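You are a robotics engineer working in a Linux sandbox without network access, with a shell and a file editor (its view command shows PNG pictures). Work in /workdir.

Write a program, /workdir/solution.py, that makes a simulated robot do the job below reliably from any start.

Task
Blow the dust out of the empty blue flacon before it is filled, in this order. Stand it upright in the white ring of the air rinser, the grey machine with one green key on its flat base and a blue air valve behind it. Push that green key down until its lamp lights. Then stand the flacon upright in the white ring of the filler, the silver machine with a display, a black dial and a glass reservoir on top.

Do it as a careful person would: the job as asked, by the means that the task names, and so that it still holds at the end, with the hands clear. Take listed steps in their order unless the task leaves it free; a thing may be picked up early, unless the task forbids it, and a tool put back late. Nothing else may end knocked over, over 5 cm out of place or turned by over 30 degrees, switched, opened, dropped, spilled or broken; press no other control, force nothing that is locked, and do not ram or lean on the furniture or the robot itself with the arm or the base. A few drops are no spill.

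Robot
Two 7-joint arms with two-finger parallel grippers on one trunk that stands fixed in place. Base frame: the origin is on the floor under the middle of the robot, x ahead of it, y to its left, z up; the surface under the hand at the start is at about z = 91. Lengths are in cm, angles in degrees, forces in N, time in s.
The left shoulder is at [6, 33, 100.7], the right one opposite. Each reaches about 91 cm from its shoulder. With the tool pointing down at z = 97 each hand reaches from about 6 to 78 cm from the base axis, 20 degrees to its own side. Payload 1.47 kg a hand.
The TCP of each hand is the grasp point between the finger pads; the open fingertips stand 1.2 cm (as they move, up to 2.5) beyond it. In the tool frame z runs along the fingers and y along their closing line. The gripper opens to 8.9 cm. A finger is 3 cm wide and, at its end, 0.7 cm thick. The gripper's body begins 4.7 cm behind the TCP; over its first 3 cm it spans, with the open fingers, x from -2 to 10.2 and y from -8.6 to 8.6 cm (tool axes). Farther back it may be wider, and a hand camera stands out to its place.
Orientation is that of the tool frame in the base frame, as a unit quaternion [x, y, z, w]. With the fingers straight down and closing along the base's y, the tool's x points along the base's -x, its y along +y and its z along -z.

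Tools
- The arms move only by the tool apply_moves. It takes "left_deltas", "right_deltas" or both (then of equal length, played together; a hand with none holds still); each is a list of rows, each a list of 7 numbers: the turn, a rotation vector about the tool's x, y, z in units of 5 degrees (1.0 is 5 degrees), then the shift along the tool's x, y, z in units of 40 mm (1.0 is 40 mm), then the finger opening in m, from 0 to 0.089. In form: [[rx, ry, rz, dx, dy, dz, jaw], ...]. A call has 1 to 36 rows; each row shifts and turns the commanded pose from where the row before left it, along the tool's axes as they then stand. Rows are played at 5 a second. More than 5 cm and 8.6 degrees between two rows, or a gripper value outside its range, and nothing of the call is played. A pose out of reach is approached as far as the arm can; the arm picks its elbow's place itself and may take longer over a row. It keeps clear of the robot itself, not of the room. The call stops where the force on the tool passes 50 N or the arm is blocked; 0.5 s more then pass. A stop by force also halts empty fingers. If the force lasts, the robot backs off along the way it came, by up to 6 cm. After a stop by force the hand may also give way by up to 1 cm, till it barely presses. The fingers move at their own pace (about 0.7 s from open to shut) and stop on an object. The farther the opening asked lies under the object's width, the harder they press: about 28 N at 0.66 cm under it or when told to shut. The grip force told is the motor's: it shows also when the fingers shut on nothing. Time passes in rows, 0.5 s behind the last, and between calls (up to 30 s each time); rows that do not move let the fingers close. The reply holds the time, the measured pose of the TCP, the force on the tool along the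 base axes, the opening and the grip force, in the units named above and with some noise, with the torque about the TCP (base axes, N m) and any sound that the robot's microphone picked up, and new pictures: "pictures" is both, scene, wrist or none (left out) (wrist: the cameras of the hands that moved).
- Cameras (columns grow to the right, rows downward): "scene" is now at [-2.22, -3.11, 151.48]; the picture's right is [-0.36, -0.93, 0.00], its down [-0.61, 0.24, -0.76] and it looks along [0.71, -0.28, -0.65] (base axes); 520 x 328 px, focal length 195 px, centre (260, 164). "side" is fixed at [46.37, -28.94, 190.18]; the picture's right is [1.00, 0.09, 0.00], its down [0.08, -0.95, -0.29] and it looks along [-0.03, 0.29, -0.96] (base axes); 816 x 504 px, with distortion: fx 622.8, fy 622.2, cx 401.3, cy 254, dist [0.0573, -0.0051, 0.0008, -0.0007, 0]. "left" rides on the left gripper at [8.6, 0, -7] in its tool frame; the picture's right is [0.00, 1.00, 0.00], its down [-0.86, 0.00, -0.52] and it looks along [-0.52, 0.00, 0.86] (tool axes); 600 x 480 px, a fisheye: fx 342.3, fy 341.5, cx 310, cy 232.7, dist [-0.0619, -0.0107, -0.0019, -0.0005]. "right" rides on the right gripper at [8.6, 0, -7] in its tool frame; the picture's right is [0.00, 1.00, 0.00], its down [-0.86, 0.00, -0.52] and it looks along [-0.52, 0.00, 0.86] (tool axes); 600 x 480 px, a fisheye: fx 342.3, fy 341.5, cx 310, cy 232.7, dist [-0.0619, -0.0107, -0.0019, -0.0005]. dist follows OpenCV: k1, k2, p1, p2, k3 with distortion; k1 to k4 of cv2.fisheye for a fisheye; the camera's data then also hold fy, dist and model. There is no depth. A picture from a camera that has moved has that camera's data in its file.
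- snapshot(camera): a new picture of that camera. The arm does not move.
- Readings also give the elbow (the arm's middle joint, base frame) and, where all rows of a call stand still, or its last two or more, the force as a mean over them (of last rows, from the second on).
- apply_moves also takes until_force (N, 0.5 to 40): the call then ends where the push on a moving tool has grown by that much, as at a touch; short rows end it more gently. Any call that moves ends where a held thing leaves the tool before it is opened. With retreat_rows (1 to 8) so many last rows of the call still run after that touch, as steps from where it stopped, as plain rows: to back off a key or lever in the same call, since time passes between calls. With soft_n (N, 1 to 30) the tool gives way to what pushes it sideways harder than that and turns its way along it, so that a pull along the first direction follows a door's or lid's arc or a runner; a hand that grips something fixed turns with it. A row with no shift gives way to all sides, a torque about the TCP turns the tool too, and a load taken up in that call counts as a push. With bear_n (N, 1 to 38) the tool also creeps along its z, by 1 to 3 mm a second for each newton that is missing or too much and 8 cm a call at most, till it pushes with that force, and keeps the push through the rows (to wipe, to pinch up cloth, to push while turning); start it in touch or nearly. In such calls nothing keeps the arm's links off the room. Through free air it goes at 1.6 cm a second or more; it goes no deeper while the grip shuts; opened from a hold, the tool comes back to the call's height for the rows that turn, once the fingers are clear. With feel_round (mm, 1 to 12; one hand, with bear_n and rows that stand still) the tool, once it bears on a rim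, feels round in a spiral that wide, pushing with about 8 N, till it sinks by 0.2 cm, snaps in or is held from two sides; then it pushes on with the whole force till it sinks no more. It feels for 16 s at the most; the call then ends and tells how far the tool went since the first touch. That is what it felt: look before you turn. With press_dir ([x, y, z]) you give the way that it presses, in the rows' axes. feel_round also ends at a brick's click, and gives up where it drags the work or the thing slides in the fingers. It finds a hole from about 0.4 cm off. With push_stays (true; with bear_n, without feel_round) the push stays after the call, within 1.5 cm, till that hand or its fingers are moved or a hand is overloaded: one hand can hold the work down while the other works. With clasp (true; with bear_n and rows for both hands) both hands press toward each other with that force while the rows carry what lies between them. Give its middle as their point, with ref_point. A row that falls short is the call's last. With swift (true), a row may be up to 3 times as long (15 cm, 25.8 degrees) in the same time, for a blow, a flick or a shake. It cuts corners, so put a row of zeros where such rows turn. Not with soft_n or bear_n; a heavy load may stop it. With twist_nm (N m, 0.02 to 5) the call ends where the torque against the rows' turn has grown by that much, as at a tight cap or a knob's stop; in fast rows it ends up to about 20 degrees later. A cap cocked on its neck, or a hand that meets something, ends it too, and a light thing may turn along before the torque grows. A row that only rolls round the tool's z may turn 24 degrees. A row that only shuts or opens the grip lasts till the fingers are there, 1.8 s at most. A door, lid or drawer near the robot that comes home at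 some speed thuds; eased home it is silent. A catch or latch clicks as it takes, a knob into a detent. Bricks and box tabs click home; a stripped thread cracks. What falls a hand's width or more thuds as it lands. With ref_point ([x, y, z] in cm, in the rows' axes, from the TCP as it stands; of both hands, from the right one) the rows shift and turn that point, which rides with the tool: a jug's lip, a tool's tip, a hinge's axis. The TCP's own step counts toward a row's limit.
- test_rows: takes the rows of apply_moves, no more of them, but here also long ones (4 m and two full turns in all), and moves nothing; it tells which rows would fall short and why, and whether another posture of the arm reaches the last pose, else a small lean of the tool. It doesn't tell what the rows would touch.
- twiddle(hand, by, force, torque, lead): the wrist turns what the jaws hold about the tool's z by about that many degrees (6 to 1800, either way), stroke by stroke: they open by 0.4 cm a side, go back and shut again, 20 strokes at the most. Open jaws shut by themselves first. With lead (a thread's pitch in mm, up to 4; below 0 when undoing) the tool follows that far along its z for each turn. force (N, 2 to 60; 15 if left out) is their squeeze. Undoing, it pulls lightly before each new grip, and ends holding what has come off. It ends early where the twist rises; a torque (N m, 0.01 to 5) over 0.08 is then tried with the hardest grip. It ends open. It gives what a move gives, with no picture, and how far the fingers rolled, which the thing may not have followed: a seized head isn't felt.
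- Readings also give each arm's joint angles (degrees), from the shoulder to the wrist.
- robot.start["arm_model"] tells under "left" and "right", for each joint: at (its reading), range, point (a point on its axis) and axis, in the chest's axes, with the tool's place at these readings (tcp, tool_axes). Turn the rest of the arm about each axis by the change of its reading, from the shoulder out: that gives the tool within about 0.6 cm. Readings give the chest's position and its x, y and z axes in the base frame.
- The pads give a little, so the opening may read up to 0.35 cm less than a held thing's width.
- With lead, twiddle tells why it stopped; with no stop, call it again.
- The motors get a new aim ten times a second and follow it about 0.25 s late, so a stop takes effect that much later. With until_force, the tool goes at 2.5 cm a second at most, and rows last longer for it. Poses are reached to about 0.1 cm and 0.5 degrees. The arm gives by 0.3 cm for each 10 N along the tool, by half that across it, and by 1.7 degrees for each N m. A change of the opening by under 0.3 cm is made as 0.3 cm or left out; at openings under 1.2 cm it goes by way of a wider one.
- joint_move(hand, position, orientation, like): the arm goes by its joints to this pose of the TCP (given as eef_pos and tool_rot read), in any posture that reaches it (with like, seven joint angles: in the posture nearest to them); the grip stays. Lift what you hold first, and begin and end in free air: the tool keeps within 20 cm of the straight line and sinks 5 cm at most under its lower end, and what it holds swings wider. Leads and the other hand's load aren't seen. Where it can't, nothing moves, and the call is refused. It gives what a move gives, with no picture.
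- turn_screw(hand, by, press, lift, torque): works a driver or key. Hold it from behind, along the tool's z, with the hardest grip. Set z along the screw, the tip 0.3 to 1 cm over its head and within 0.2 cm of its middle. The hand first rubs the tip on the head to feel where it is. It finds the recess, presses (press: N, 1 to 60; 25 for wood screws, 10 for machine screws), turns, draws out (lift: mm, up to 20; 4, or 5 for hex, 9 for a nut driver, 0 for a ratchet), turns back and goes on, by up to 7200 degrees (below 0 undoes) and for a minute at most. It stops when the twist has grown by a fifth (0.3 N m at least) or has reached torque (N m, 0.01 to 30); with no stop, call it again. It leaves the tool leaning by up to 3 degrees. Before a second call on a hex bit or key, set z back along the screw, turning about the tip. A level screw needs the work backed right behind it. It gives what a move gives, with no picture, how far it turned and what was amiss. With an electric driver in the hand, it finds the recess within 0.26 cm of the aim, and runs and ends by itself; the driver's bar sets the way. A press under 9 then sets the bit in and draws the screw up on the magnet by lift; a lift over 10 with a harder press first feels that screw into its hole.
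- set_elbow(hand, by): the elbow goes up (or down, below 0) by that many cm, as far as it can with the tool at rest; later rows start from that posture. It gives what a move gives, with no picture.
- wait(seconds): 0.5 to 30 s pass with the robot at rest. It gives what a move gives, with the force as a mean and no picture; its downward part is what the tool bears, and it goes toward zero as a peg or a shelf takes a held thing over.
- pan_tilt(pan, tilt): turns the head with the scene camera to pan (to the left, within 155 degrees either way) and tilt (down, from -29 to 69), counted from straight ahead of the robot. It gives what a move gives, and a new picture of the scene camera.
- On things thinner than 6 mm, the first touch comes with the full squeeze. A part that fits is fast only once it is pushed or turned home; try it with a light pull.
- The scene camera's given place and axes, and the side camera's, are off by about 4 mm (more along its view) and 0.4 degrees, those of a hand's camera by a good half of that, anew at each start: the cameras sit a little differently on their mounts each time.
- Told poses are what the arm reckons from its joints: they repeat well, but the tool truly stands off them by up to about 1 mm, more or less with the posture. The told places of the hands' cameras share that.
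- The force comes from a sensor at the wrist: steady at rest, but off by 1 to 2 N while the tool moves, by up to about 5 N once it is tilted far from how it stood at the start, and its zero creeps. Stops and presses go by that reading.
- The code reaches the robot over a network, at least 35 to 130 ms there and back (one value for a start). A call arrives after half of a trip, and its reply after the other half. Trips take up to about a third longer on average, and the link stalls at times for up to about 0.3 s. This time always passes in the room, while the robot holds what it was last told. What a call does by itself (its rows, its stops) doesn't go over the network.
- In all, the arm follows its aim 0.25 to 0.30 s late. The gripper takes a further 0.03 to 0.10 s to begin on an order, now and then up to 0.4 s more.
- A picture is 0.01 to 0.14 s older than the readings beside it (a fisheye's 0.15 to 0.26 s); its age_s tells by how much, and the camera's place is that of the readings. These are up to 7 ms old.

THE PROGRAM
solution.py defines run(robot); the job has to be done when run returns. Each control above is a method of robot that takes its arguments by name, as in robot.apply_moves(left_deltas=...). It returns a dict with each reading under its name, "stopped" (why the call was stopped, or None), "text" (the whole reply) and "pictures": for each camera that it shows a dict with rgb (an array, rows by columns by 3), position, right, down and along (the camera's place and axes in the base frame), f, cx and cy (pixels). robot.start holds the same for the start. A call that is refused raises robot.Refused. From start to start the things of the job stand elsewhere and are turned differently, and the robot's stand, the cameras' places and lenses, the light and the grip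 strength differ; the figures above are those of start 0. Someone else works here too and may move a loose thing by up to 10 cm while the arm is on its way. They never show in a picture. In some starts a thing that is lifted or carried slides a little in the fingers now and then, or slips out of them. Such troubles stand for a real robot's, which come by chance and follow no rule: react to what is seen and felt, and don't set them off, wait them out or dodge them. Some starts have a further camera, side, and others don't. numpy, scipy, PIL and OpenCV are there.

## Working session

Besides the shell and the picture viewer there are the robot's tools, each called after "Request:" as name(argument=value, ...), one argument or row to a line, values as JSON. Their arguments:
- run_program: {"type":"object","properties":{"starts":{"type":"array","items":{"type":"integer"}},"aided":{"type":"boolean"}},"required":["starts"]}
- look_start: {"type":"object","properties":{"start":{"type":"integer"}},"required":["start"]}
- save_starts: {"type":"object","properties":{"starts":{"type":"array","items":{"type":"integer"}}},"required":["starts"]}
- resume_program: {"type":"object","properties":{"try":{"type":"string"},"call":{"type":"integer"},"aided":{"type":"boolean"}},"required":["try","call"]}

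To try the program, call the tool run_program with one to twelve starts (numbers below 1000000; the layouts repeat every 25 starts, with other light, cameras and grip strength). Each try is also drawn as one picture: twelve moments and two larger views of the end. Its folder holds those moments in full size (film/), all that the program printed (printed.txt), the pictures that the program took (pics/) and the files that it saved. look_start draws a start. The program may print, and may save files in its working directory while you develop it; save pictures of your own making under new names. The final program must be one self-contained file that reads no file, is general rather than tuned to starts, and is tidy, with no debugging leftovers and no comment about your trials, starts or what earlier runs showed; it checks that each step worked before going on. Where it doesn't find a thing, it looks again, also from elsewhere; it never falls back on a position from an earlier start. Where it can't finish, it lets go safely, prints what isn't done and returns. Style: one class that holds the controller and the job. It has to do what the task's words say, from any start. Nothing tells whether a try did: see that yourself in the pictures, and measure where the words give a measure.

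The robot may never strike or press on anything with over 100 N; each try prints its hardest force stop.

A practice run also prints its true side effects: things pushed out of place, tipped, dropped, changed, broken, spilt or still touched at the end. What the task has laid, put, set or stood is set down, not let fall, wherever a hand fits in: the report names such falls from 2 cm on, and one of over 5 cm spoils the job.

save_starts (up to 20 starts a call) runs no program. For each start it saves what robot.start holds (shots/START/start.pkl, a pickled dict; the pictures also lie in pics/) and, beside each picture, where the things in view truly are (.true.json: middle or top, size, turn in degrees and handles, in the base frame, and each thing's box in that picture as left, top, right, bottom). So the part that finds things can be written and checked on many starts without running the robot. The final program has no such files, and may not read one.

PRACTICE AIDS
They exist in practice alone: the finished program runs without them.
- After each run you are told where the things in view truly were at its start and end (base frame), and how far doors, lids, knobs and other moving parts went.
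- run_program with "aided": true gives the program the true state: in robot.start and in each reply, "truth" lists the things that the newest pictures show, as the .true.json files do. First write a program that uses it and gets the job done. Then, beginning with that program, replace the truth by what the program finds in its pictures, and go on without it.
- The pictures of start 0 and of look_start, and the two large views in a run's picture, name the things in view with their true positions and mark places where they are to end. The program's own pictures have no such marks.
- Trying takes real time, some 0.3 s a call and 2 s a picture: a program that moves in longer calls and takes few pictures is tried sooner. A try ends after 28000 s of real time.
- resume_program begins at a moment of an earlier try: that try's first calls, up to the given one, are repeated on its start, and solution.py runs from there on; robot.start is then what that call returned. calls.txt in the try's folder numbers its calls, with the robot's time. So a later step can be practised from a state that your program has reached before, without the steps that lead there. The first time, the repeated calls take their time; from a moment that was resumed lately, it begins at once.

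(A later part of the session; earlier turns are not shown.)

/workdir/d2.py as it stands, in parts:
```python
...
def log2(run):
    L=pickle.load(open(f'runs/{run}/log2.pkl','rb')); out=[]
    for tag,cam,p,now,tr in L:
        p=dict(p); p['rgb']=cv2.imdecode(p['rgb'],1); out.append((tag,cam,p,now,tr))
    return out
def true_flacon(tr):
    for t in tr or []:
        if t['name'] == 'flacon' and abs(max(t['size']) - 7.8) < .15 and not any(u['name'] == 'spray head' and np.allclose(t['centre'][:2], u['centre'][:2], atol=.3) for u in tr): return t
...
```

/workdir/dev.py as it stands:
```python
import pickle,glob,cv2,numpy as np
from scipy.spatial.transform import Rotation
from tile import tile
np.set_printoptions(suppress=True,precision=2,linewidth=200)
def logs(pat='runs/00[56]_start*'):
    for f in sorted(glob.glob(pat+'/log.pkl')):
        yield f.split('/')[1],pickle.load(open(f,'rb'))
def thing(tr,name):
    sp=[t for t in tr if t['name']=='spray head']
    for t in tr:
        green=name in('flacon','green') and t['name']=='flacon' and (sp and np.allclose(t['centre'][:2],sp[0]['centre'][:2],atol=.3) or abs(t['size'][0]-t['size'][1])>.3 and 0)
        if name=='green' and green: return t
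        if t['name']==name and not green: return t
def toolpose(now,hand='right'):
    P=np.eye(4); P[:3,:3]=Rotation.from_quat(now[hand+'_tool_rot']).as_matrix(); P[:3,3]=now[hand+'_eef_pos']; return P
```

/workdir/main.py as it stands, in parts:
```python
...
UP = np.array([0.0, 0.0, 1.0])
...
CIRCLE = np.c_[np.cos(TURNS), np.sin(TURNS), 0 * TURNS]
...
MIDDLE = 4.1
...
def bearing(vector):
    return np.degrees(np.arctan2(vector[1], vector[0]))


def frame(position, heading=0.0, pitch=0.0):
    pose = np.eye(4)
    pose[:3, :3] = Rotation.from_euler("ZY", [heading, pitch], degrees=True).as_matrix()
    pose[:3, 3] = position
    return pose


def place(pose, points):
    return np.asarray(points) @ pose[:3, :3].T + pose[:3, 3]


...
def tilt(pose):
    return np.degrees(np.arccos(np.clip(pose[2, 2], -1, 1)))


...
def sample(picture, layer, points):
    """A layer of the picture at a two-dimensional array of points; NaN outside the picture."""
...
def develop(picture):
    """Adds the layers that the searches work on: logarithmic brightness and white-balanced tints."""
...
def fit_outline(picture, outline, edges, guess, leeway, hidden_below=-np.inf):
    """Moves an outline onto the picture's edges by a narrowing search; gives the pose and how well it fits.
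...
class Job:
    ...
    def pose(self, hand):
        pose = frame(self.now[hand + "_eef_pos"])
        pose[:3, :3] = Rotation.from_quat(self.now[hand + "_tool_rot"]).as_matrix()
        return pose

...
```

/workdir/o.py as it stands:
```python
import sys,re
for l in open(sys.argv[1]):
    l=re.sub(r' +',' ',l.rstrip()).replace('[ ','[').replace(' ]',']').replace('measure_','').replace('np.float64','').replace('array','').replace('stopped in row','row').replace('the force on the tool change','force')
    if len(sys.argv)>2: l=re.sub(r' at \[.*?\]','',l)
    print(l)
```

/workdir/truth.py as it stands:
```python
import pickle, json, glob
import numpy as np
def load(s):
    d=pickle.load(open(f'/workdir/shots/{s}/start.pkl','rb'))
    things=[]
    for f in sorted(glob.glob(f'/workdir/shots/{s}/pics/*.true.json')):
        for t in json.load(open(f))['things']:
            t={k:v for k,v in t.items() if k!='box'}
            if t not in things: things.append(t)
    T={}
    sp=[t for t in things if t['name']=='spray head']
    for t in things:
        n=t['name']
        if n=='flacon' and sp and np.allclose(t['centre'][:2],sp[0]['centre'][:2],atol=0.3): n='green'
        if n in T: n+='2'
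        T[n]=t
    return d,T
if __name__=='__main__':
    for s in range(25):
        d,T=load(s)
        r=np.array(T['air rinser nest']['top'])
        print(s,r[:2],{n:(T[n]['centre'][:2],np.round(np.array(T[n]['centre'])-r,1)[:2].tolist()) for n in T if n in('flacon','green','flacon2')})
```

Request:
run_program(
  starts=[25,26,27,28,29,30,31,32,33,34,35,36],
  aided=true,
)

```text
start 25: the program ran to its end; ended at 127 s after 95 calls; force stops 0; side effects: none; picture: runs/014_start25/film.png
truly, at the start (base frame, cm): flacon middle [35.4, -1.8, 94.9], turned -24.0 degrees; air rinser nest top [57.0, 18.0, 93.0], turned -90.0 degrees; blow key of the air rinser middle [51.5, 11.4, 93.4], slid to -0.0 (shut 0.0, open 0.3); filler nest top [57.0, -23.0, 93.0], turned -90.0 degrees; dose dial of the flacon filler middle [52.9, -32.8, 97.2], turned to 0.0 degrees (shut 0.0, open 120.0); power switch of the flacon filler middle [56.6, -41.0, 105.9], turned to -0.0 degrees (shut 0.0, open 50.0); spray head middle [38.0, -46.0, 99.4], turned 90.0 degrees; fill key of the flacon filler middle [53.6, -40.5, 95.8], slid to -0.0 (shut 0.0, open 0.3); flacon middle [38.0, -46.0, 94.9], turned 90.0 degrees; air valve of the air rinser middle [70.8, 18.0, 113.5], turned to 90.0 degrees (shut 0.0, open 90.0); polishing cloth middle [37.7, 34.3, 91.1], its own corners [[46.0, 25.4, 91.1], [46.5, 42.1, 91.2], [29.8, 42.8, 91.1], [29.3, 26.1, 91.2]], 100% lying open
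truly, at the end (base frame, cm): flacon middle [57.1, -23.0, 96.9], turned -40.0 degrees; air rinser nest top [57.0, 18.0, 93.0], turned -90.0 degrees; blow key of the air rinser middle [51.5, 11.4, 93.4], slid to -0.0 (shut 0.0, open 0.3); filler nest top [57.0, -23.0, 93.0], turned -90.0 degrees; polishing cloth middle [37.7, 34.3, 91.1], its own corners [[46.0, 25.4, 91.1], [46.5, 42.1, 91.2], [29.8, 42.8, 91.1], [29.3, 26.1, 91.2]], 100% lying open; dose dial of the flacon filler middle [52.9, -32.8, 97.2], turned to 0.0 degrees (shut 0.0, open 120.0); power switch of the flacon filler middle [56.6, -41.0, 105.9], turned to -0.0 degrees (shut 0.0, open 50.0); spray head middle [38.0, -46.0, 99.4], turned 90.0 degrees; fill key of the flacon filler middle [53.6, -40.5, 95.8], slid to -0.0 (shut 0.0, open 0.3)
truly, parts that move: blow key of the air rinser slides from 0 (shut) to 3 (open) mm: -0 at the start, -0 to 3 on the way, -0 at the end; dose dial of the flacon filler turns from 0 (shut) to 120 (open) degrees: 0 at the start, 0 to 0 on the way, 0 at the end; power switch of the flacon filler turns from 0 (shut) to 50 (open) degrees: -0 at the start, -0 to -0 on the way, -0 at the end; fill key of the flacon filler slides from 0 (shut) to 3 (open) mm: -0 at the start, -0 to -0 on the way, -0 at the end; air valve of the air rinser turns from 0 (shut) to 90 (open) degrees: 90 at the start, 90 to 90 on the way, 90 at the end; top left bottling bench drawer slides from 0 (shut) to 475 (open) mm: 0 at the start, 0 to 0 on the way, 0 at the end; second left bottling bench drawer slides from 0 (shut) to 475 (open) mm: 0 at the start, 0 to 0 on the way, 0 at the end
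Setback: the flacon is not where it was.
Done: the flacon is blown out and stands in the filler's ring.
time
126.8

start 26: the program ran to its end; ended at 118 s after 88 calls; force stops 0; side effects: none; picture: runs/014_start26/film.png
truly, at the start (base frame, cm): flacon middle [51.4, -9.4, 94.9], turned -65.0 degrees; air rinser nest top [57.0, 13.0, 93.0], turned -90.0 degrees; blow key of the air rinser middle [51.5, 6.4, 93.4], slid to -0.0 (shut 0.0, open 0.3); filler nest top [57.0, -28.0, 93.0], turned -90.0 degrees; dose dial of the flacon filler middle [52.9, -37.8, 97.2], turned to 0.0 degrees (shut 0.0, open 120.0); power switch of the flacon filler middle [56.6, -46.0, 105.9], turned to -0.0 degrees (shut 0.0, open 50.0); polishing cloth middle [37.7, 29.3, 91.1], its own corners [[46.0, 20.4, 91.1], [46.5, 37.1, 91.2], [29.8, 37.8, 91.1], [29.3, 21.1, 91.2]], 100% lying open; fill key of the flacon filler middle [53.6, -45.5, 95.8], slid to -0.0 (shut 0.0, open 0.3); air valve of the air rinser middle [70.8, 13.0, 113.5], turned to 90.0 degrees (shut 0.0, open 90.0)
truly, at the end (base frame, cm): flacon middle [57.0, -28.0, 96.9], turned -63.0 degrees; air rinser nest top [57.0, 13.0, 93.0], turned -90.0 degrees; blow key of the air rinser middle [51.5, 6.4, 93.4], slid to -0.0 (shut 0.0, open 0.3); filler nest top [57.0, -28.0, 93.0], turned -90.0 degrees; polishing cloth middle [37.7, 29.3, 91.1], its own corners [[46.0, 20.4, 91.1], [46.5, 37.1, 91.2], [29.8, 37.8, 91.1], [29.3, 21.1, 91.2]], 100% lying open; dose dial of the flacon filler middle [52.9, -37.8, 97.2], turned to 0.0 degrees (shut 0.0, open 120.0); air valve of the air rinser middle [70.8, 13.0, 113.5], turned to 90.0 degrees (shut 0.0, open 90.0)
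truly, parts that move: blow key of the air rinser slides from 0 (shut) to 3 (open) mm: -0 at the start, -0 to 3 on the way, -0 at the end; dose dial of the flacon filler turns from 0 (shut) to 120 (open) degrees: 0 at the start, 0 to 0 on the way, 0 at the end; power switch of the flacon filler turns from 0 (shut) to 50 (open) degrees: -0 at the start, -0 to -0 on the way, -0 at the end; fill key of the flacon filler slides from 0 (shut) to 3 (open) mm: -0 at the start, -0 to -0 on the way, -0 at the end; air valve of the air rinser turns from 0 (shut) to 90 (open) degrees: 90 at the start, 90 to 90 on the way, 90 at the end; top left bottling bench drawer slides from 0 (shut) to 475 (open) mm: 0 at the start, 0 to 0 on the way, 0 at the end; second left bottling bench drawer slides from 0 (shut) to 475 (open) mm: 0 at the start, 0 to 0 on the way, 0 at the end
Done: the flacon is blown out and stands in the filler's ring.
time
118.2

start 27: the program ran to its end; ended at 134 s after 98 calls; force stops 0; side effects: none; picture: runs/014_start27/film.png
truly, at the start (base frame, cm): flacon middle [59.8, -0.3, 94.9], turned -108.0 degrees; air rinser nest top [72.0, 23.0, 93.0], turned -90.0 degrees; blow key of the air rinser middle [66.5, 16.4, 93.4], slid to -0.0 (shut 0.0, open 0.3); filler nest top [72.0, -18.0, 93.0], turned -90.0 degrees; dose dial of the flacon filler middle [67.9, -27.8, 97.2], turned to 0.0 degrees (shut 0.0, open 120.0)
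truly, at the end (base frame, cm): flacon middle [72.1, -18.0, 96.9], turned -99.0 degrees; air rinser nest top [72.0, 23.0, 93.0], turned -90.0 degrees; blow key of the air rinser middle [66.5, 16.4, 93.4], slid to -0.0 (shut 0.0, open 0.3); filler nest top [72.0, -18.0, 93.0], turned -90.0 degrees; polishing cloth middle [52.7, 39.2, 91.1], its own corners [[61.0, 30.4, 91.1], [61.6, 47.1, 91.2], [44.9, 47.8, 91.1], [44.3, 31.1, 91.2]], 100% lying open
truly, parts that move: blow key of the air rinser slides from 0 (shut) to 3 (open) mm: -0 at the start, -0 to 3 on the way, -0 at the end; dose dial of the flacon filler turns from 0 (shut) to 120 (open) degrees: 0 at the start, 0 to 0 on the way, 0 at the end; air valve of the air rinser turns from 0 (shut) to 90 (open) degrees: 90 at the start, 90 to 90 on the way, 90 at the end; top left bottling bench drawer slides from 0 (shut) to 475 (open) mm: 0 at the start, 0 to 0 on the way, 0 at the end; second left bottling bench drawer slides from 0 (shut) to 475 (open) mm: 0 at the start, 0 to 0 on the way, 0 at the end; fill key of the flacon filler slides from 0 (shut) to 3 (open) mm: -0 at the start, -0 to -0 on the way, -0 at the end; power switch of the flacon filler turns from 0 (shut) to 50 (open) degrees: -0 at the start, -0 to -0 on the way, -0 at the end
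Setback: the flacon is not where it was.
Done: the flacon is blown out and stands in the filler's ring.
time
133.7

start 28: the program ran to its end; ended at 118 s after 86 calls; force stops 0; side effects: none; picture: runs/014_start28/film.png
truly, at the start (base frame, cm): flacon middle [37.8, -14.0, 94.9], turned -10.0 degrees; air rinser nest top [62.0, 23.0, 93.0], turned -90.0 degrees; blow key of the air rinser middle [56.5, 16.4, 93.4], slid to -0.0 (shut 0.0, open 0.3); filler nest top [62.0, -18.0, 93.0], turned -90.0 degrees; dose dial of the flacon filler middle [57.9, -27.8, 97.2], turned to 0.0 degrees (shut 0.0, open 120.0)
truly, at the end (base frame, cm): flacon middle [62.0, -18.1, 96.9], turned 8.0 degrees; air rinser nest top [62.0, 23.0, 93.0], turned -90.0 degrees; blow key of the air rinser middle [56.5, 16.4, 93.4], slid to -0.0 (shut 0.0, open 0.3); filler nest top [62.0, -18.0, 93.0], turned -90.0 degrees; polishing cloth middle [42.7, 39.2, 91.1], its own corners [[51.0, 30.4, 91.1], [51.6, 47.1, 91.2], [34.9, 47.8, 91.1], [34.3, 31.1, 91.2]], 100% lying open; dose dial of the flacon filler middle [57.9, -27.8, 97.2], turned to 0.0 degrees (shut 0.0, open 120.0); power switch of the flacon filler middle [61.6, -36.0, 105.9], turned to -0.0 degrees (shut 0.0, open 50.0); fill key of the flacon filler middle [58.6, -35.5, 95.8], slid to -0.0 (shut 0.0, open 0.3)
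truly, parts that move: blow key of the air rinser slides from 0 (shut) to 3 (open) mm: -0 at the start, -0 to 3 on the way, -0 at the end; dose dial of the flacon filler turns from 0 (shut) to 120 (open) degrees: 0 at the start, 0 to 0 on the way, 0 at the end; power switch of the flacon filler turns from 0 (shut) to 50 (open) degrees: -0 at the start, -0 to -0 on the way, -0 at the end; fill key of the flacon filler slides from 0 (shut) to 3 (open) mm: -0 at the start, -0 to -0 on the way, -0 at the end; air valve of the air rinser turns from 0 (shut) to 90 (open) degrees: 90 at the start, 90 to 90 on the way, 90 at the end; top left bottling bench drawer slides from 0 (shut) to 475 (open) mm: 0 at the start, 0 to 0 on the way, 0 at the end; second left bottling bench drawer slides from 0 (shut) to 475 (open) mm: 0 at the start, 0 to 0 on the way, 0 at the end
Done: the flacon is blown out and stands in the filler's ring.
time
117.9

start 29: the program ran to its end; ended at 137 s after 104 calls; force stops 0; side effects: none; picture: runs/014_start29/film.png
truly, at the start (base frame, cm): flacon middle [38.6, -4.5, 94.9], turned 105.0 degrees; air rinser nest top [62.0, 23.0, 93.0], turned -90.0 degrees; blow key of the air rinser middle [56.5, 16.4, 93.4], slid to -0.0 (shut 0.0, open 0.3); filler nest top [62.0, -18.0, 93.0], turned -90.0 degrees; dose dial of the flacon filler middle [57.9, -27.8, 97.2], turned to 0.0 degrees (shut 0.0, open 120.0); power switch of the flacon filler middle [61.6, -36.0, 105.9], turned to -0.0 degrees (shut 0.0, open 50.0); spray head middle [43.0, -43.6, 99.4], turned 90.0 degrees; polishing cloth middle [42.7, 39.3, 91.1], its own corners [[51.0, 30.4, 91.1], [51.5, 47.1, 91.2], [34.8, 47.8, 91.1], [34.3, 31.1,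 91.2]], 100% lying open; fill key of the flacon filler middle [58.6, -35.5, 95.8], slid to -0.0 (shut 0.0, open 0.3); flacon middle [43.0, -43.6, 94.9], turned 90.0 degrees
truly, at the end (base frame, cm): flacon middle [62.1, -18.0, 96.9], turned 97.0 degrees; air rinser nest top [62.0, 23.0, 93.0], turned -90.0 degrees; blow key of the air rinser middle [56.5, 16.4, 93.4], slid to -0.0 (shut 0.0, open 0.3); filler nest top [62.0, -18.0, 93.0], turned -90.0 degrees; dose dial of the flacon filler middle [57.9, -27.8, 97.2], turned to 0.0 degrees (shut 0.0, open 120.0); polishing cloth middle [42.7, 39.3, 91.1], its own corners [[51.0, 30.4, 91.1], [51.5, 47.1, 91.2], [34.8, 47.8, 91.1], [34.3, 31.1, 91.2]], 100% lying open; power switch of the flacon filler middle [61.6, -36.0, 105.9], turned to -0.0 degrees (shut 0.0, open 50.0); spray head middle [43.0, -43.6, 99.4], turned 90.0 degrees; fill key of the flacon filler middle [58.6, -35.5, 95.8], slid to -0.0 (shut 0.0, open 0.3); flacon middle [43.0, -43.6, 94.9], turned 90.0 degrees
truly, parts that move: blow key of the air rinser slides from 0 (shut) to 3 (open) mm: -0 at the start, -0 to 2.6 on the way, -0 at the end; dose dial of the flacon filler turns from 0 (shut) to 120 (open) degrees: 0 at the start, 0 to 0 on the way, 0 at the end; power switch of the flacon filler turns from 0 (shut) to 50 (open) degrees: -0 at the start, -0 to -0 on the way, -0 at the end; fill key of the flacon filler slides from 0 (shut) to 3 (open) mm: -0 at the start, -0 to -0 on the way, -0 at the end; air valve of the air rinser turns from 0 (shut) to 90 (open) degrees: 90 at the start, 90 to 90 on the way, 90 at the end; top left bottling bench drawer slides from 0 (shut) to 475 (open) mm: 0 at the start, 0 to 0 on the way, 0 at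 the end; second left bottling bench drawer slides from 0 (shut) to 475 (open) mm: 0 at the start, 0 to 0 on the way, 0 at the end
Setback: the carry was stopped (stopped in row 7 (right hand): the held thing left the tool; the commanded pos
Done: the flacon is blown out and stands in the filler's ring.
time
137.4

start 30: the program ran to its end; ended at 118 s after 86 calls; force stops 0; side effects: none; picture: runs/014_start30/film.png
truly, at the start (base frame, cm): flacon middle [52.3, 4.8, 94.9], turned 64.0 degrees; air rinser nest top [77.0, 18.0, 93.0], turned -90.0 degrees; blow key of the air rinser middle [71.5, 11.4, 93.4], slid to -0.0 (shut 0.0, open 0.3); filler nest top [77.0, -23.0, 93.0], turned -90.0 degrees; polishing cloth middle [57.7, 34.3, 91.1], its own corners [[66.0, 25.4, 91.1], [66.5, 42.1, 91.2], [49.8, 42.8, 91.1], [49.3, 26.1, 91.2]], 100% lying open; spray head middle [58.0, -47.8, 99.4], turned 90.0 degrees
truly, at the end (base frame, cm): flacon middle [77.0, -22.8, 96.9], turned 92.0 degrees; air rinser nest top [77.0, 18.0, 93.0], turned -90.0 degrees; blow key of the air rinser middle [71.5, 11.4, 93.4], slid to -0.0 (shut 0.0, open 0.3); filler nest top [77.0, -23.0, 93.0], turned -90.0 degrees
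truly, parts that move: blow key of the air rinser slides from 0 (shut) to 3 (open) mm: -0 at the start, -0 to 3 on the way, -0 at the end; air valve of the air rinser turns from 0 (shut) to 90 (open) degrees: 90 at the start, 90 to 90 on the way, 90 at the end; top left bottling bench drawer slides from 0 (shut) to 475 (open) mm: 0 at the start, 0 to 0 on the way, 0 at the end; second left bottling bench drawer slides from 0 (shut) to 475 (open) mm: 0 at the start, 0 to 0 on the way, 0 at the end; dose dial of the flacon filler turns from 0 (shut) to 120 (open) degrees: 0 at the start, 0 to 0 on the way, 0 at the end; power switch of the flacon filler turns from 0 (shut) to 50 (open) degrees: -0 at the start, -0 to -0 on the way, -0 at the end; fill key of the flacon filler slides from 0 (shut) to 3 (open) mm: -0 at the start, -0 to -0 on the way, -0 at the end
Done: the flacon is blown out and stands in the filler's ring.
time
118.3

start 31: the program ran to its end; ended at 122 s after 92 calls; force stops 0; side effects: none; picture: runs/014_start31/film.png
truly, at the start (base frame, cm): flacon middle [65.6, 5.0, 94.9], turned 150.0 degrees; air rinser nest top [62.0, 23.0, 93.0], turned -90.0 degrees; blow key of the air rinser middle [56.5, 16.4, 93.4], slid to -0.0 (shut 0.0, open 0.3); filler nest top [62.0, -18.0, 93.0], turned -90.0 degrees; dose dial of the flacon filler middle [57.9, -27.8, 97.2], turned to 0.0 degrees (shut 0.0, open 120.0); polishing cloth middle [42.7, 39.2, 91.1], its own corners [[51.0, 30.4, 91.1], [51.6, 47.1, 91.2], [34.9, 47.8, 91.1], [34.3, 31.1, 91.2]], 100% lying open; power switch of the flacon filler middle [61.6, -36.0, 105.9], turned to -0.0 degrees (shut 0.0, open 50.0); fill key of the flacon filler middle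 [58.6, -35.5, 95.8], slid to -0.0 (shut 0.0, open 0.3)
truly, at the end (base frame, cm): flacon middle [61.9, -17.9, 96.9], turned 138.0 degrees; air rinser nest top [62.0, 23.0, 93.0], turned -90.0 degrees; blow key of the air rinser middle [56.5, 16.4, 93.4], slid to -0.0 (shut 0.0, open 0.3); filler nest top [62.0, -18.0, 93.0], turned -90.0 degrees; dose dial of the flacon filler middle [57.9, -27.8, 97.2], turned to 0.0 degrees (shut 0.0, open 120.0); polishing cloth middle [42.7, 39.2, 91.1], its own corners [[51.0, 30.4, 91.1], [51.6, 47.1, 91.2], [34.9, 47.8, 91.1], [34.3, 31.1, 91.2]], 100% lying open; power switch of the flacon filler middle [61.6, -36.0, 105.9], turned to -0.0 degrees (shut 0.0, open 50.0); fill key of the flacon filler middle [58.6, -35.5, 95.8], slid to -0.0 (shut 0.0, open 0.3)
truly, parts that move: blow key of the air rinser slides from 0 (shut) to 3 (open) mm: -0 at the start, -0 to 3 on the way, -0 at the end; dose dial of the flacon filler turns from 0 (shut) to 120 (open) degrees: 0 at the start, 0 to 0 on the way, 0 at the end; power switch of the flacon filler turns from 0 (shut) to 50 (open) degrees: -0 at the start, -0 to -0 on the way, -0 at the end; fill key of the flacon filler slides from 0 (shut) to 3 (open) mm: -0 at the start, -0 to -0 on the way, -0 at the end; air valve of the air rinser turns from 0 (shut) to 90 (open) degrees: 90 at the start, 90 to 90 on the way, 90 at the end; top left bottling bench drawer slides from 0 (shut) to 475 (open) mm: 0 at the start, 0 to 0 on the way, 0 at the end; second left bottling bench drawer slides from 0 (shut) to 475 (open) mm: 0 at the start, 0 to 0 on the way, 0 at the end
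Done: the flacon is blown out and stands in the filler's ring.
time
122.2

start 32: the program ran to its end; ended at 119 s after 86 calls; force stops 0; side effects: none; picture: runs/014_start32/film.png
truly, at the start (base frame, cm): flacon middle [49.7, -8.7, 94.9], turned -158.0 degrees; air rinser nest top [67.0, 8.0, 93.0], turned -90.0 degrees; blow key of the air rinser middle [61.5, 1.4, 93.4], slid to -0.0 (shut 0.0, open 0.3); filler nest top [67.0, -33.0, 93.0], turned -90.0 degrees; polishing cloth middle [47.7, 24.3, 91.1], its own corners [[56.0, 15.4, 91.1], [56.5, 32.1, 91.2], [39.8, 32.8, 91.1], [39.3, 16.1, 91.2]], 100% lying open; air valve of the air rinser middle [80.8, 8.0, 113.5], turned to 90.0 degrees (shut 0.0, open 90.0); dose dial of the flacon filler middle [62.9, -42.8, 97.2], turned to 0.0 degrees (shut 0.0, open 120.0)
truly, at the end (base frame, cm): flacon middle [67.0, -32.9, 96.9], turned -157.0 degrees; air rinser nest top [67.0, 8.0, 93.0], turned -90.0 degrees; blow key of the air rinser middle [61.5, 1.4, 93.4], slid to -0.0 (shut 0.0, open 0.3); filler nest top [67.0, -33.0, 93.0], turned -90.0 degrees
truly, parts that move: blow key of the air rinser slides from 0 (shut) to 3 (open) mm: -0 at the start, -0 to 3 on the way, -0 at the end; air valve of the air rinser turns from 0 (shut) to 90 (open) degrees: 90 at the start, 90 to 90 on the way, 90 at the end; dose dial of the flacon filler turns from 0 (shut) to 120 (open) degrees: 0 at the start, 0 to 0 on the way, 0 at the end; top left bottling bench drawer slides from 0 (shut) to 475 (open) mm: 0 at the start, 0 to 0 on the way, 0 at the end; second left bottling bench drawer slides from 0 (shut) to 475 (open) mm: 0 at the start, 0 to 0 on the way, 0 at the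 end; fill key of the flacon filler slides from 0 (shut) to 3 (open) mm: -0 at the start, -0 to -0 on the way, -0 at the end; power switch of the flacon filler turns from 0 (shut) to 50 (open) degrees: -0 at the start, -0 to -0 on the way, -0 at the end
Done: the flacon is blown out and stands in the filler's ring.
time
118.5

start 33: the program ran to its end; ended at 121 s after 86 calls; force stops 0; side effects: none; picture: runs/014_start33/film.png
truly, at the start (base frame, cm): flacon middle [45.5, -17.6, 94.9], turned 177.0 degrees; air rinser nest top [62.0, 23.0, 93.0], turned -90.0 degrees; blow key of the air rinser middle [56.5, 16.4, 93.4], slid to -0.0 (shut 0.0, open 0.3); filler nest top [62.0, -18.0, 93.0], turned -90.0 degrees
truly, at the end (base frame, cm): flacon middle [62.0, -18.0, 96.9], turned -152.0 degrees; air rinser nest top [62.0, 23.0, 93.0], turned -90.0 degrees; blow key of the air rinser middle [56.5, 16.4, 93.4], slid to -0.0 (shut 0.0, open 0.3); filler nest top [62.0, -18.0, 93.0], turned -90.0 degrees; dose dial of the flacon filler middle [57.9, -27.8, 97.2], turned to 0.0 degrees (shut 0.0, open 120.0); polishing cloth middle [42.7, 39.2, 91.1], its own corners [[51.0, 30.4, 91.1], [51.6, 47.1, 91.2], [34.9, 47.8, 91.1], [34.3, 31.1, 91.2]], 100% lying open; power switch of the flacon filler middle [61.6, -36.0, 105.9], turned to -0.0 degrees (shut 0.0, open 50.0); fill key of the flacon filler middle [58.6, -35.5, 95.8], slid to -0.0 (shut 0.0, open 0.3)
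truly, parts that move: blow key of the air rinser slides from 0 (shut) to 3 (open) mm: -0 at the start, -0 to 3 on the way, -0 at the end; dose dial of the flacon filler turns from 0 (shut) to 120 (open) degrees: 0 at the start, 0 to 0 on the way, 0 at the end; power switch of the flacon filler turns from 0 (shut) to 50 (open) degrees: -0 at the start, -0 to -0 on the way, -0 at the end; fill key of the flacon filler slides from 0 (shut) to 3 (open) mm: -0 at the start, -0 to -0 on the way, -0 at the end; air valve of the air rinser turns from 0 (shut) to 90 (open) degrees: 90 at the start, 90 to 90 on the way, 90 at the end; top left bottling bench drawer slides from 0 (shut) to 475 (open) mm: 0 at the start, 0 to 0 on the way, 0 at the end; second left bottling bench drawer slides from 0 (shut) to 475 (open) mm: 0 at the start, 0 to 0 on the way, 0 at the end
Done: the flacon is blown out and stands in the filler's ring.
time
120.8

start 34: the program ran to its end; ended at 111 s after 88 calls; force stops 0; side effects: none; picture: runs/014_start34/film.png
truly, at the start (base frame, cm): flacon middle [37.0, 16.9, 94.9], turned 62.0 degrees; air rinser nest top [57.0, 18.0, 93.0], turned -90.0 degrees; blow key of the air rinser middle [51.5, 11.4, 93.4], slid to -0.0 (shut 0.0, open 0.3); filler nest top [57.0, -23.0, 93.0], turned -90.0 degrees; polishing cloth middle [37.7, 34.2, 91.1], its own corners [[46.0, 25.4, 91.1], [46.6, 42.1, 91.2], [29.9, 42.8, 91.1], [29.3, 26.1, 91.2]], 100% lying open; air valve of the air rinser middle [70.8, 18.0, 113.5], turned to 90.0 degrees (shut 0.0, open 90.0)
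truly, at the end (base frame, cm): flacon middle [57.1, -23.0, 96.9], turned 33.0 degrees; air rinser nest top [57.0, 18.0, 93.0], turned -90.0 degrees; blow key of the air rinser middle [51.5, 11.4, 93.4], slid to -0.0 (shut 0.0, open 0.3); filler nest top [57.0, -23.0, 93.0], turned -90.0 degrees; polishing cloth middle [37.7, 34.2, 91.1], its own corners [[46.0, 25.4, 91.1], [46.6, 42.1, 91.2], [29.9, 42.8, 91.1], [29.3, 26.1, 91.2]], 100% lying open; dose dial of the flacon filler middle [52.9, -32.8, 97.2], turned to 0.0 degrees (shut 0.0, open 120.0); power switch of the flacon filler middle [56.6, -41.0, 105.9], turned to -0.0 degrees (shut 0.0, open 50.0); fill key of the flacon filler middle [53.6, -40.5, 95.8], slid to -0.0 (shut 0.0, open 0.3)
truly, parts that move: blow key of the air rinser slides from 0 (shut) to 3 (open) mm: -0 at the start, -0 to 3 on the way, -0 at the end; air valve of the air rinser turns from 0 (shut) to 90 (open) degrees: 90 at the start, 90 to 90 on the way, 90 at the end; dose dial of the flacon filler turns from 0 (shut) to 120 (open) degrees: 0 at the start, 0 to 0 on the way, 0 at the end; power switch of the flacon filler turns from 0 (shut) to 50 (open) degrees: -0 at the start, -0 to -0 on the way, -0 at the end; fill key of the flacon filler slides from 0 (shut) to 3 (open) mm: -0 at the start, -0 to -0 on the way, -0 at the end; top left bottling bench drawer slides from 0 (shut) to 475 (open) mm: 0 at the start, 0 to 0 on the way, 0 at the end; second left bottling bench drawer slides from 0 (shut) to 475 (open) mm: 0 at the start, 0 to 0 on the way, 0 at the end
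Done: the flacon is blown out and stands in the filler's ring.
time
110.5

start 35: the program ran to its end; ended at 115 s after 90 calls; force stops 0; side effects: none; picture: runs/014_start35/film.png
truly, at the start (base frame, cm): flacon middle [46.0, -3.6, 94.9], turned 91.0 degrees; air rinser nest top [67.0, 18.0, 93.0], turned -90.0 degrees; blow key of the air rinser middle [61.5, 11.4, 93.4], slid to -0.0 (shut 0.0, open 0.3); filler nest top [67.0, -23.0, 93.0], turned -90.0 degrees; polishing cloth middle [47.7, 34.2, 91.1], its own corners [[56.0, 25.4, 91.1], [56.6, 42.1, 91.2], [39.9, 42.8, 91.1], [39.3, 26.1, 91.2]], 100% lying open
truly, at the end (base frame, cm): flacon middle [66.9, -23.0, 96.9], turned 102.0 degrees; air rinser nest top [67.0, 18.0, 93.0], turned -90.0 degrees; blow key of the air rinser middle [61.5, 11.4, 93.4], slid to -0.0 (shut 0.0, open 0.3); filler nest top [67.0, -23.0, 93.0], turned -90.0 degrees; polishing cloth middle [47.7, 34.2, 91.1], its own corners [[56.0, 25.4, 91.1], [56.6, 42.1, 91.2], [39.9, 42.8, 91.1], [39.3, 26.1, 91.2]], 100% lying open; dose dial of the flacon filler middle [62.9, -32.8, 97.2], turned to 0.0 degrees (shut 0.0, open 120.0)
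truly, parts that move: blow key of the air rinser slides from 0 (shut) to 3 (open) mm: -0 at the start, -0 to 3 on the way, -0 at the end; dose dial of the flacon filler turns from 0 (shut) to 120 (open) degrees: 0 at the start, 0 to 0 on the way, 0 at the end; air valve of the air rinser turns from 0 (shut) to 90 (open) degrees: 90 at the start, 90 to 90 on the way, 90 at the end; top left bottling bench drawer slides from 0 (shut) to 475 (open) mm: 0 at the start, 0 to 0 on the way, 0 at the end; second left bottling bench drawer slides from 0 (shut) to 475 (open) mm: 0 at the start, 0 to 0 on the way, 0 at the end; fill key of the flacon filler slides from 0 (shut) to 3 (open) mm: -0 at the start, -0 to -0 on the way, -0 at the end; power switch of the flacon filler turns from 0 (shut) to 50 (open) degrees: -0 at the start, -0 to -0 on the way, -0 at the end
Done: the flacon is blown out and stands in the filler's ring.
time
115.4

start 36: the program ran to its end; ended at 117 s after 86 calls; force stops 0; side effects: none; picture: runs/014_start36/film.png
truly, at the start (base frame, cm): flacon middle [44.3, 13.3, 94.9], turned -99.0 degrees; air rinser nest top [67.0, 18.0, 93.0], turned -90.0 degrees; blow key of the air rinser middle [61.5, 11.4, 93.4], slid to -0.0 (shut 0.0, open 0.3); filler nest top [67.0, -23.0, 93.0], turned -90.0 degrees; polishing cloth middle [47.7, 34.3, 91.1], its own corners [[56.0, 25.4, 91.1], [56.5, 42.1, 91.2], [39.8, 42.8, 91.1], [39.3, 26.1, 91.2]], 100% lying open
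truly, at the end (base frame, cm): flacon middle [67.1, -23.0, 96.9], turned -118.0 degrees; air rinser nest top [67.0, 18.0, 93.0], turned -90.0 degrees; blow key of the air rinser middle [61.5, 11.4, 93.4], slid to -0.0 (shut 0.0, open 0.3); filler nest top [67.0, -23.0, 93.0], turned -90.0 degrees; polishing cloth middle [47.7, 34.3, 91.1], its own corners [[56.0, 25.4, 91.1], [56.5, 42.1, 91.2], [39.8, 42.8, 91.1], [39.3, 26.1, 91.2]], 100% lying open; dose dial of the flacon filler middle [62.9, -32.8, 97.2], turned to 0.0 degrees (shut 0.0, open 120.0)
truly, parts that move: blow key of the air rinser slides from 0 (shut) to 3 (open) mm: -0 at the start, -0 to 3 on the way, -0 at the end; dose dial of the flacon filler turns from 0 (shut) to 120 (open) degrees: 0 at the start, 0 to 0 on the way, 0 at the end; air valve of the air rinser turns from 0 (shut) to 90 (open) degrees: 90 at the start, 90 to 90 on the way, 90 at the end; top left bottling bench drawer slides from 0 (shut) to 475 (open) mm: 0 at the start, 0 to 0 on the way, 0 at the end; second left bottling bench drawer slides from 0 (shut) to 475 (open) mm: 0 at the start, 0 to 0 on the way, 0 at the end; power switch of the flacon filler turns from 0 (shut) to 50 (open) degrees: -0 at the start, -0 to -0 on the way, -0 at the end; fill key of the flacon filler slides from 0 (shut) to 3 (open) mm: -0 at the start, -0 to -0 on the way, -0 at the end
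Done: the flacon is blown out and stands in the filler's ring.
time
117.1
```

```bash
cd /workdir && cat > stat.py <<'E'
import sys,re,glob,numpy as np
for f in sorted(glob.glob(f'runs/{sys.argv[1]}_start*/out.txt'),key=lambda s:int(re.search(r'start(\d+)',s)[1])):
    T=open(f).read(); q={}
    for m in re.finditer(r'^ *\d+ +[\d.]+ (\w+) +q([\d.]+) op[\d.]+ at',T,re.M): q.setdefault(m[1].replace('measure_',''),[]).append(float(m[2]))
    rel=[float(m[1]) for m in re.finditer(r'measure_hold.*rel \[ *\S+ +\S+ +(\S+) *\]',T)]
    room=[float(x) for x in re.findall(r'room (-?[\d.]+)',T)]; strain=[float(x) for x in re.findall(r'strain (-?[\d.]+)',T)]
    print(re.search(r'start(\d+)',f)[1],' '.join('%s %.2f'%(k[:6],min(v)) for k,v in q.items()),'ring',re.findall(r'ring \w+ \w+ \S+ q([\d.]+)',T),'glow',re.findall(r'glow ([\d.]+)',T),'hold %.1f..%.1f'%(max(rel),min(rel)),'room %.1f str %.1f'%(min(room),max(strain)),'None',T.count(' None err'),'stops',len(re.findall('stop stopped',T)), set(re.findall(r'heard: ([\w ]+)',T)))
E
mv stat.py stats.py; python stats.py 014; python o.py runs/014_start29/out.txt | grep -B4 -A8 "Setback"
```

```text
25 survey 0.59 hover 0.64 standi 0.61 hold 0.58 stands 0.57 ring ['0.66', '0.69'] glow ['0.000', '0.074'] hold -5.0..-5.2 room 0.9 str 0.9 None 2 stops 2 {'click'}
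26 survey 0.80 hover 0.68 standi 0.63 hold 0.56 stands 0.57 ring ['0.66', '0.69'] glow ['0.000', '0.066'] hold -5.0..-5.1 room 0.9 str 1.1 None 0 stops 2 {'click'}
27 survey 0.75 hover 0.64 standi 0.65 hold 0.58 stands 0.57 ring ['0.67', '0.68'] glow ['0.000', '0.076'] hold -4.8..-5.1 room 0.9 str 1.0 None 1 stops 2 {'click'}
28 survey 0.79 hover 0.67 standi 0.64 hold 0.62 stands 0.58 ring ['0.68', '0.70'] glow ['0.000', '0.066'] hold -4.9..-5.1 room 0.9 str 0.2 None 0 stops 2 {'click'}
29 survey 0.79 hover 0.66 standi 0.62 hold 0.58 stands 0.58 ring ['0.68', '0.68'] glow ['0.000', '0.083'] hold -5.0..-5.2 room 0.9 str 0.3 None 0 stops 4 {'click'}
30 survey 0.81 hover 0.70 standi 0.66 hold 0.59 stands 0.59 ring ['0.69', '0.69'] glow ['0.000', '0.065'] hold -5.0..-5.1 room 0.9 str 0.9 None 0 stops 2 {'click'}
31 survey 0.75 hover 0.67 standi 0.60 hold 0.52 stands 0.56 ring ['0.65', '0.66'] glow ['0.000', '0.071'] hold -4.8..-5.0 room 0.9 str 0.2 None 0 stops 2 {'click'}
32 survey 0.78 hover 0.62 standi 0.61 hold 0.55 stands 0.58 ring ['0.65', '0.69'] glow ['0.000', '0.065'] hold -4.9..-5.1 room 0.9 str 0.3 None 0 stops 2 {'click'}
33 survey 0.69 hover 0.68 standi 0.63 hold 0.56 stands 0.56 ring ['0.66', '0.68'] glow ['0.000', '0.057'] hold -4.7..-4.9 room 0.8 str 0.2 None 0 stops 2 {'click'}
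34 survey 0.76 hover 0.65 standi 0.64 hold 0.59 stands 0.60 ring ['0.67', '0.71'] glow ['0.000', '0.072'] hold -4.9..-5.1 room 0.9 str 0.9 None 0 stops 2 {'click'}
35 survey 0.82 hover 0.68 standi 0.65 hold 0.61 stands 0.59 ring ['0.68', '0.69'] glow ['0.000', '0.076'] hold -5.0..-5.2 room 0.9 str 0.1 None 0 stops 2 {'click'}
36 survey 0.80 hover 0.68 standi 0.64 hold 0.62 stands 0.59 ring ['0.65', '0.69'] glow ['0.000', '0.047'] hold -4.9..-5.1 room 0.9 str 0.1 None 0 stops 2 {'click'}
 5 22.7 standing q0.64 op8.88 at [38.33 -4.35 90.84] rel [1.89 0.01 -7.14] ax [1.3 -0.4] err [-0.22 -0.03 -0.16] tilt 0
 6 24.5 standing q0.62 op8.88 at [38.3 -4.32 90.88] rel [1.09 0.01 -5.14] ax [0.5 0.] err [-0.32 0. -0.12] tilt 0
 8 26.1 hold q0.67 op4.39 at [38.33 -4.43 90.89] rel [1.18 -0.07 -5.15] ax [0.2 0.1] err [-0.26 -0.07 -0.11] tilt 0
 stop row 7 (right hand): the held thing left the tool; [0.0, 0.1, 0.1] []
Setback: the carry was stopped (row 7 (right hand): the held thing left the tool; the commanded pose is now the measured one).
 9 33.9 survey q0.79 op8.88 at [38.69 -4.8 90.95] rel [4.18 5.56 -31.01] ax [0.5 0.1] err [-0.17 -0.12 -0.05] tilt 0
 plan #7/19 room 1.0 strain 0.0 travel 4.2
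 10 36.9 hover q0.70 op8.88 at [38.66 -4.71 90.88] rel [8.09 0.07 -15.08] ax [-0.6 0.2] err [-0.27 -0.08 -0.12] tilt 0
 11 40.3 standing q0.71 op8.88 at [38.59 -4.68 90.96] rel [3.61 0.01 -11.99] ax [-1.6 0.1] err [-0.41 -0.08 -0.04] tilt 0
 12 42.2 standing q0.68 op8.88 at [38.48 -4.62 90.89] rel [2.69 -0.01 -9.59] ax [1.6 -0.3] err [-0.31 -0.09 -0.11] tilt 0
 13 44.2 standing q0.68 op8.88 at [38.59 -4.65 90.92] rel [1.85 0.02 -7.09] ax [0.2 0.1] err [-0.29 -0.06 -0.08] tilt 0
 14 46.0 standing q0.70 op8.88 at [38.6 -4.67 90.86] rel [1.17 0.02 -5.16] ax [0.3 0.1] err [-0.27 -0.07 -0.14] tilt 0
 16 47.5 hold q0.67 op4.32 at [38.61 -4.78 90.86] rel [1.23 -0.08 -5.19] ax [0.1 0.1] err [-0.27 -0.07 -0.14] tilt 0
```

```bash
cd /workdir && cat > t41.py <<'E'
from d2 import *
import time
CORE = np.concatenate([radius * CIRCLE[::9] + height * UP for radius, height in ((1.8,0.3),(2.0,0.8),(2.0,2.9),(2.0,5.1),(1.6,6.0),(1.0,7.6))])
def fit_volume(pictures, near, soft=0.06, mid=0.1, n=1500):
    random, best, best_score = np.random.default_rng(0), None, -np.inf
    for axis in np.r_[CIRCLE[::12], [UP]]:
        start = Rotation.align_vectors([axis], [UP])[0]
        change, root = np.zeros(5), np.diag([1.5, 1.5, 1.5, 0.4, 0.4])
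        for _ in range(14):
            trials = change + random.standard_normal((300, 5)) @ root.T
            turns = (start * Rotation.from_rotvec(np.c_[trials[:, 3:], np.zeros(len(trials))])).as_matrix()
            points = (near + trials[:, :3])[:, None] + (CORE - MIDDLE * UP) @ turns.transpose(0, 2, 1)
            score = np.mean([np.tanh((np.nan_to_num(sample(p, "blue", points)) - mid) / soft) for p in pictures], (0, 2))
            order = np.argsort(-score)[:30]
            change, root = trials[order].mean(0), np.linalg.cholesky(1.3*np.cov(trials[order].T) + 1e-9 * np.eye(5))
        if score.max() > best_score:
            best_score = score.max(); best = frame(near + change[:3]); best[:3, :3] = turns[order[0]]; best = best @ frame(-MIDDLE * UP)
    return best, best_score
if __name__=='__main__':
  ims=[]
  for run,sets in (('013_start6',[[13,14],[14,18],[13,14,18],[13,16,31],[32,33]]),('013_start15',[[12,13],[13,15],[12,14,15]]),('013_start1',[[16,17],[17,43],[16,17,44],[46,47],[47,48]])):
    L=log2(run)
    for ks in sets:
        ps=[develop(L[k][2]) for k in ks]; t=true_flacon(L[ks[-1]][4]); c=np.array(t['centre'])
        t0=time.time(); pose,sc=fit_volume(ps,c+[1.5,-1,1]); dt=time.time()-t0
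        p2,s2=fit_outline(ps[-1],flacon_outline,flacon_edges,pose,(.25,.25,.25,.06,.06,0))
        print(run,ks,'%.2f'%sc,'err',(place(pose,3.9*UP)-c).round(2),'tilt %.0f true %d to %.0f'%(tilt(pose),t['tilt'],bearing(pose[:3,2])),'| %.2f'%s2,(place(p2,3.9*UP)-c).round(2),'tilt %.0f to %.0f'%(tilt(p2),bearing(p2[:3,2])),'%.1fs'%dt)
E
python t41.py; for s in 0 1 3 6 8; do echo $s; grep -n "TILT" runs/011_start$s/out.txt | awk '{print $2,$4}' | tr '\n' ';'; done
```

```text
013_start6 [13, 14] 0.87 err [ 1.84  0.92 -0.89] tilt 60 true 75 to -142 | 0.40 [ 2.76  0.29 -0.77] tilt 51 to -130 0.1s
013_start6 [14, 18] 0.95 err [ 2.84  0.52 -1.83] tilt 100 true 75 to -3 | 0.48 [ 3.21 -0.05 -0.86] tilt 86 to -10 0.1s
013_start6 [13, 14, 18] 0.80 err [ 0.83  0.7  -1.07] tilt 98 true 75 to 6 | 0.42 [ 0.3   0.31 -0.79] tilt 91 to -2 0.2s
013_start6 [13, 16, 31] 0.86 err [ 1.32  1.03 -0.93] tilt 70 true 75 to -159 | 0.46 [ 1.22  0.73 -1.23] tilt 74 to -159 0.2s
013_start6 [32, 33] 0.85 err [ 0.31  0.29 -0.07] tilt 98 true 92 to -59 | 0.73 [-0.03  0.49  0.24] tilt 92 to -63 0.1s
013_start15 [12, 13] 0.99 err [ 6.92  7.92 -5.26] tilt 65 true 72 to -153 | 0.34 [ 6.39  8.26 -5.13] tilt 67 to -161 0.1s
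013_start15 [13, 15] 1.00 err [ 3.85  4.59 -2.83] tilt 114 true 72 to 89 | 0.42 [ 4.28  4.75 -2.16] tilt 106 to 86 0.1s
013_start15 [12, 14, 15] 0.83 err [ 0.55  0.87 -0.34] tilt 66 true 72 to -136 | 0.41 [ 1.41  0.3  -0.26] tilt 66 to -131 0.2s
013_start1 [16, 17] 0.86 err [ 0.22  0.05 -0.18] tilt 105 true 115 to -174 | 0.65 [-0.05 -0.01 -0.13] tilt 108 to -176 0.1s
013_start1 [17, 43] 0.93 err [ 2.19  0.38 -0.16] tilt 87 true 115 to 8 | 0.56 [2.08 0.32 0.4 ] tilt 74 to 6 0.1s
013_start1 [16, 17, 44] 0.82 err [ 1.05 -0.   -0.69] tilt 34 true 115 to -171 | 0.49 [ 0.95  0.   -1.05] tilt 35 to -155 0.2s
013_start1 [46, 47] 0.91 err [ 0.23 -0.16  0.09] tilt 90 true 92 to 103 | 0.75 [-0.2  -0.07  0.3 ] tilt 90 to 103 0.1s
013_start1 [47, 48] 0.85 err [0.08 0.12 0.14] tilt 92 true 92 to 101 | 0.74 [-0.02  0.34  0.05] tilt 93 to 100 0.1s
0
1 survey;3 hover;1
1 survey;3 survey;5 hover;6 survey;7 hover;3
12 survey;13 hover;14 hover;46 survey;47 hover;48 hover;50 hover;6
13 survey;14 survey;15 survey;16 survey;17 survey;18 survey;19 survey;20 survey;21 survey;22 survey;23 survey;24 survey;25 survey;8
67 hover;
```

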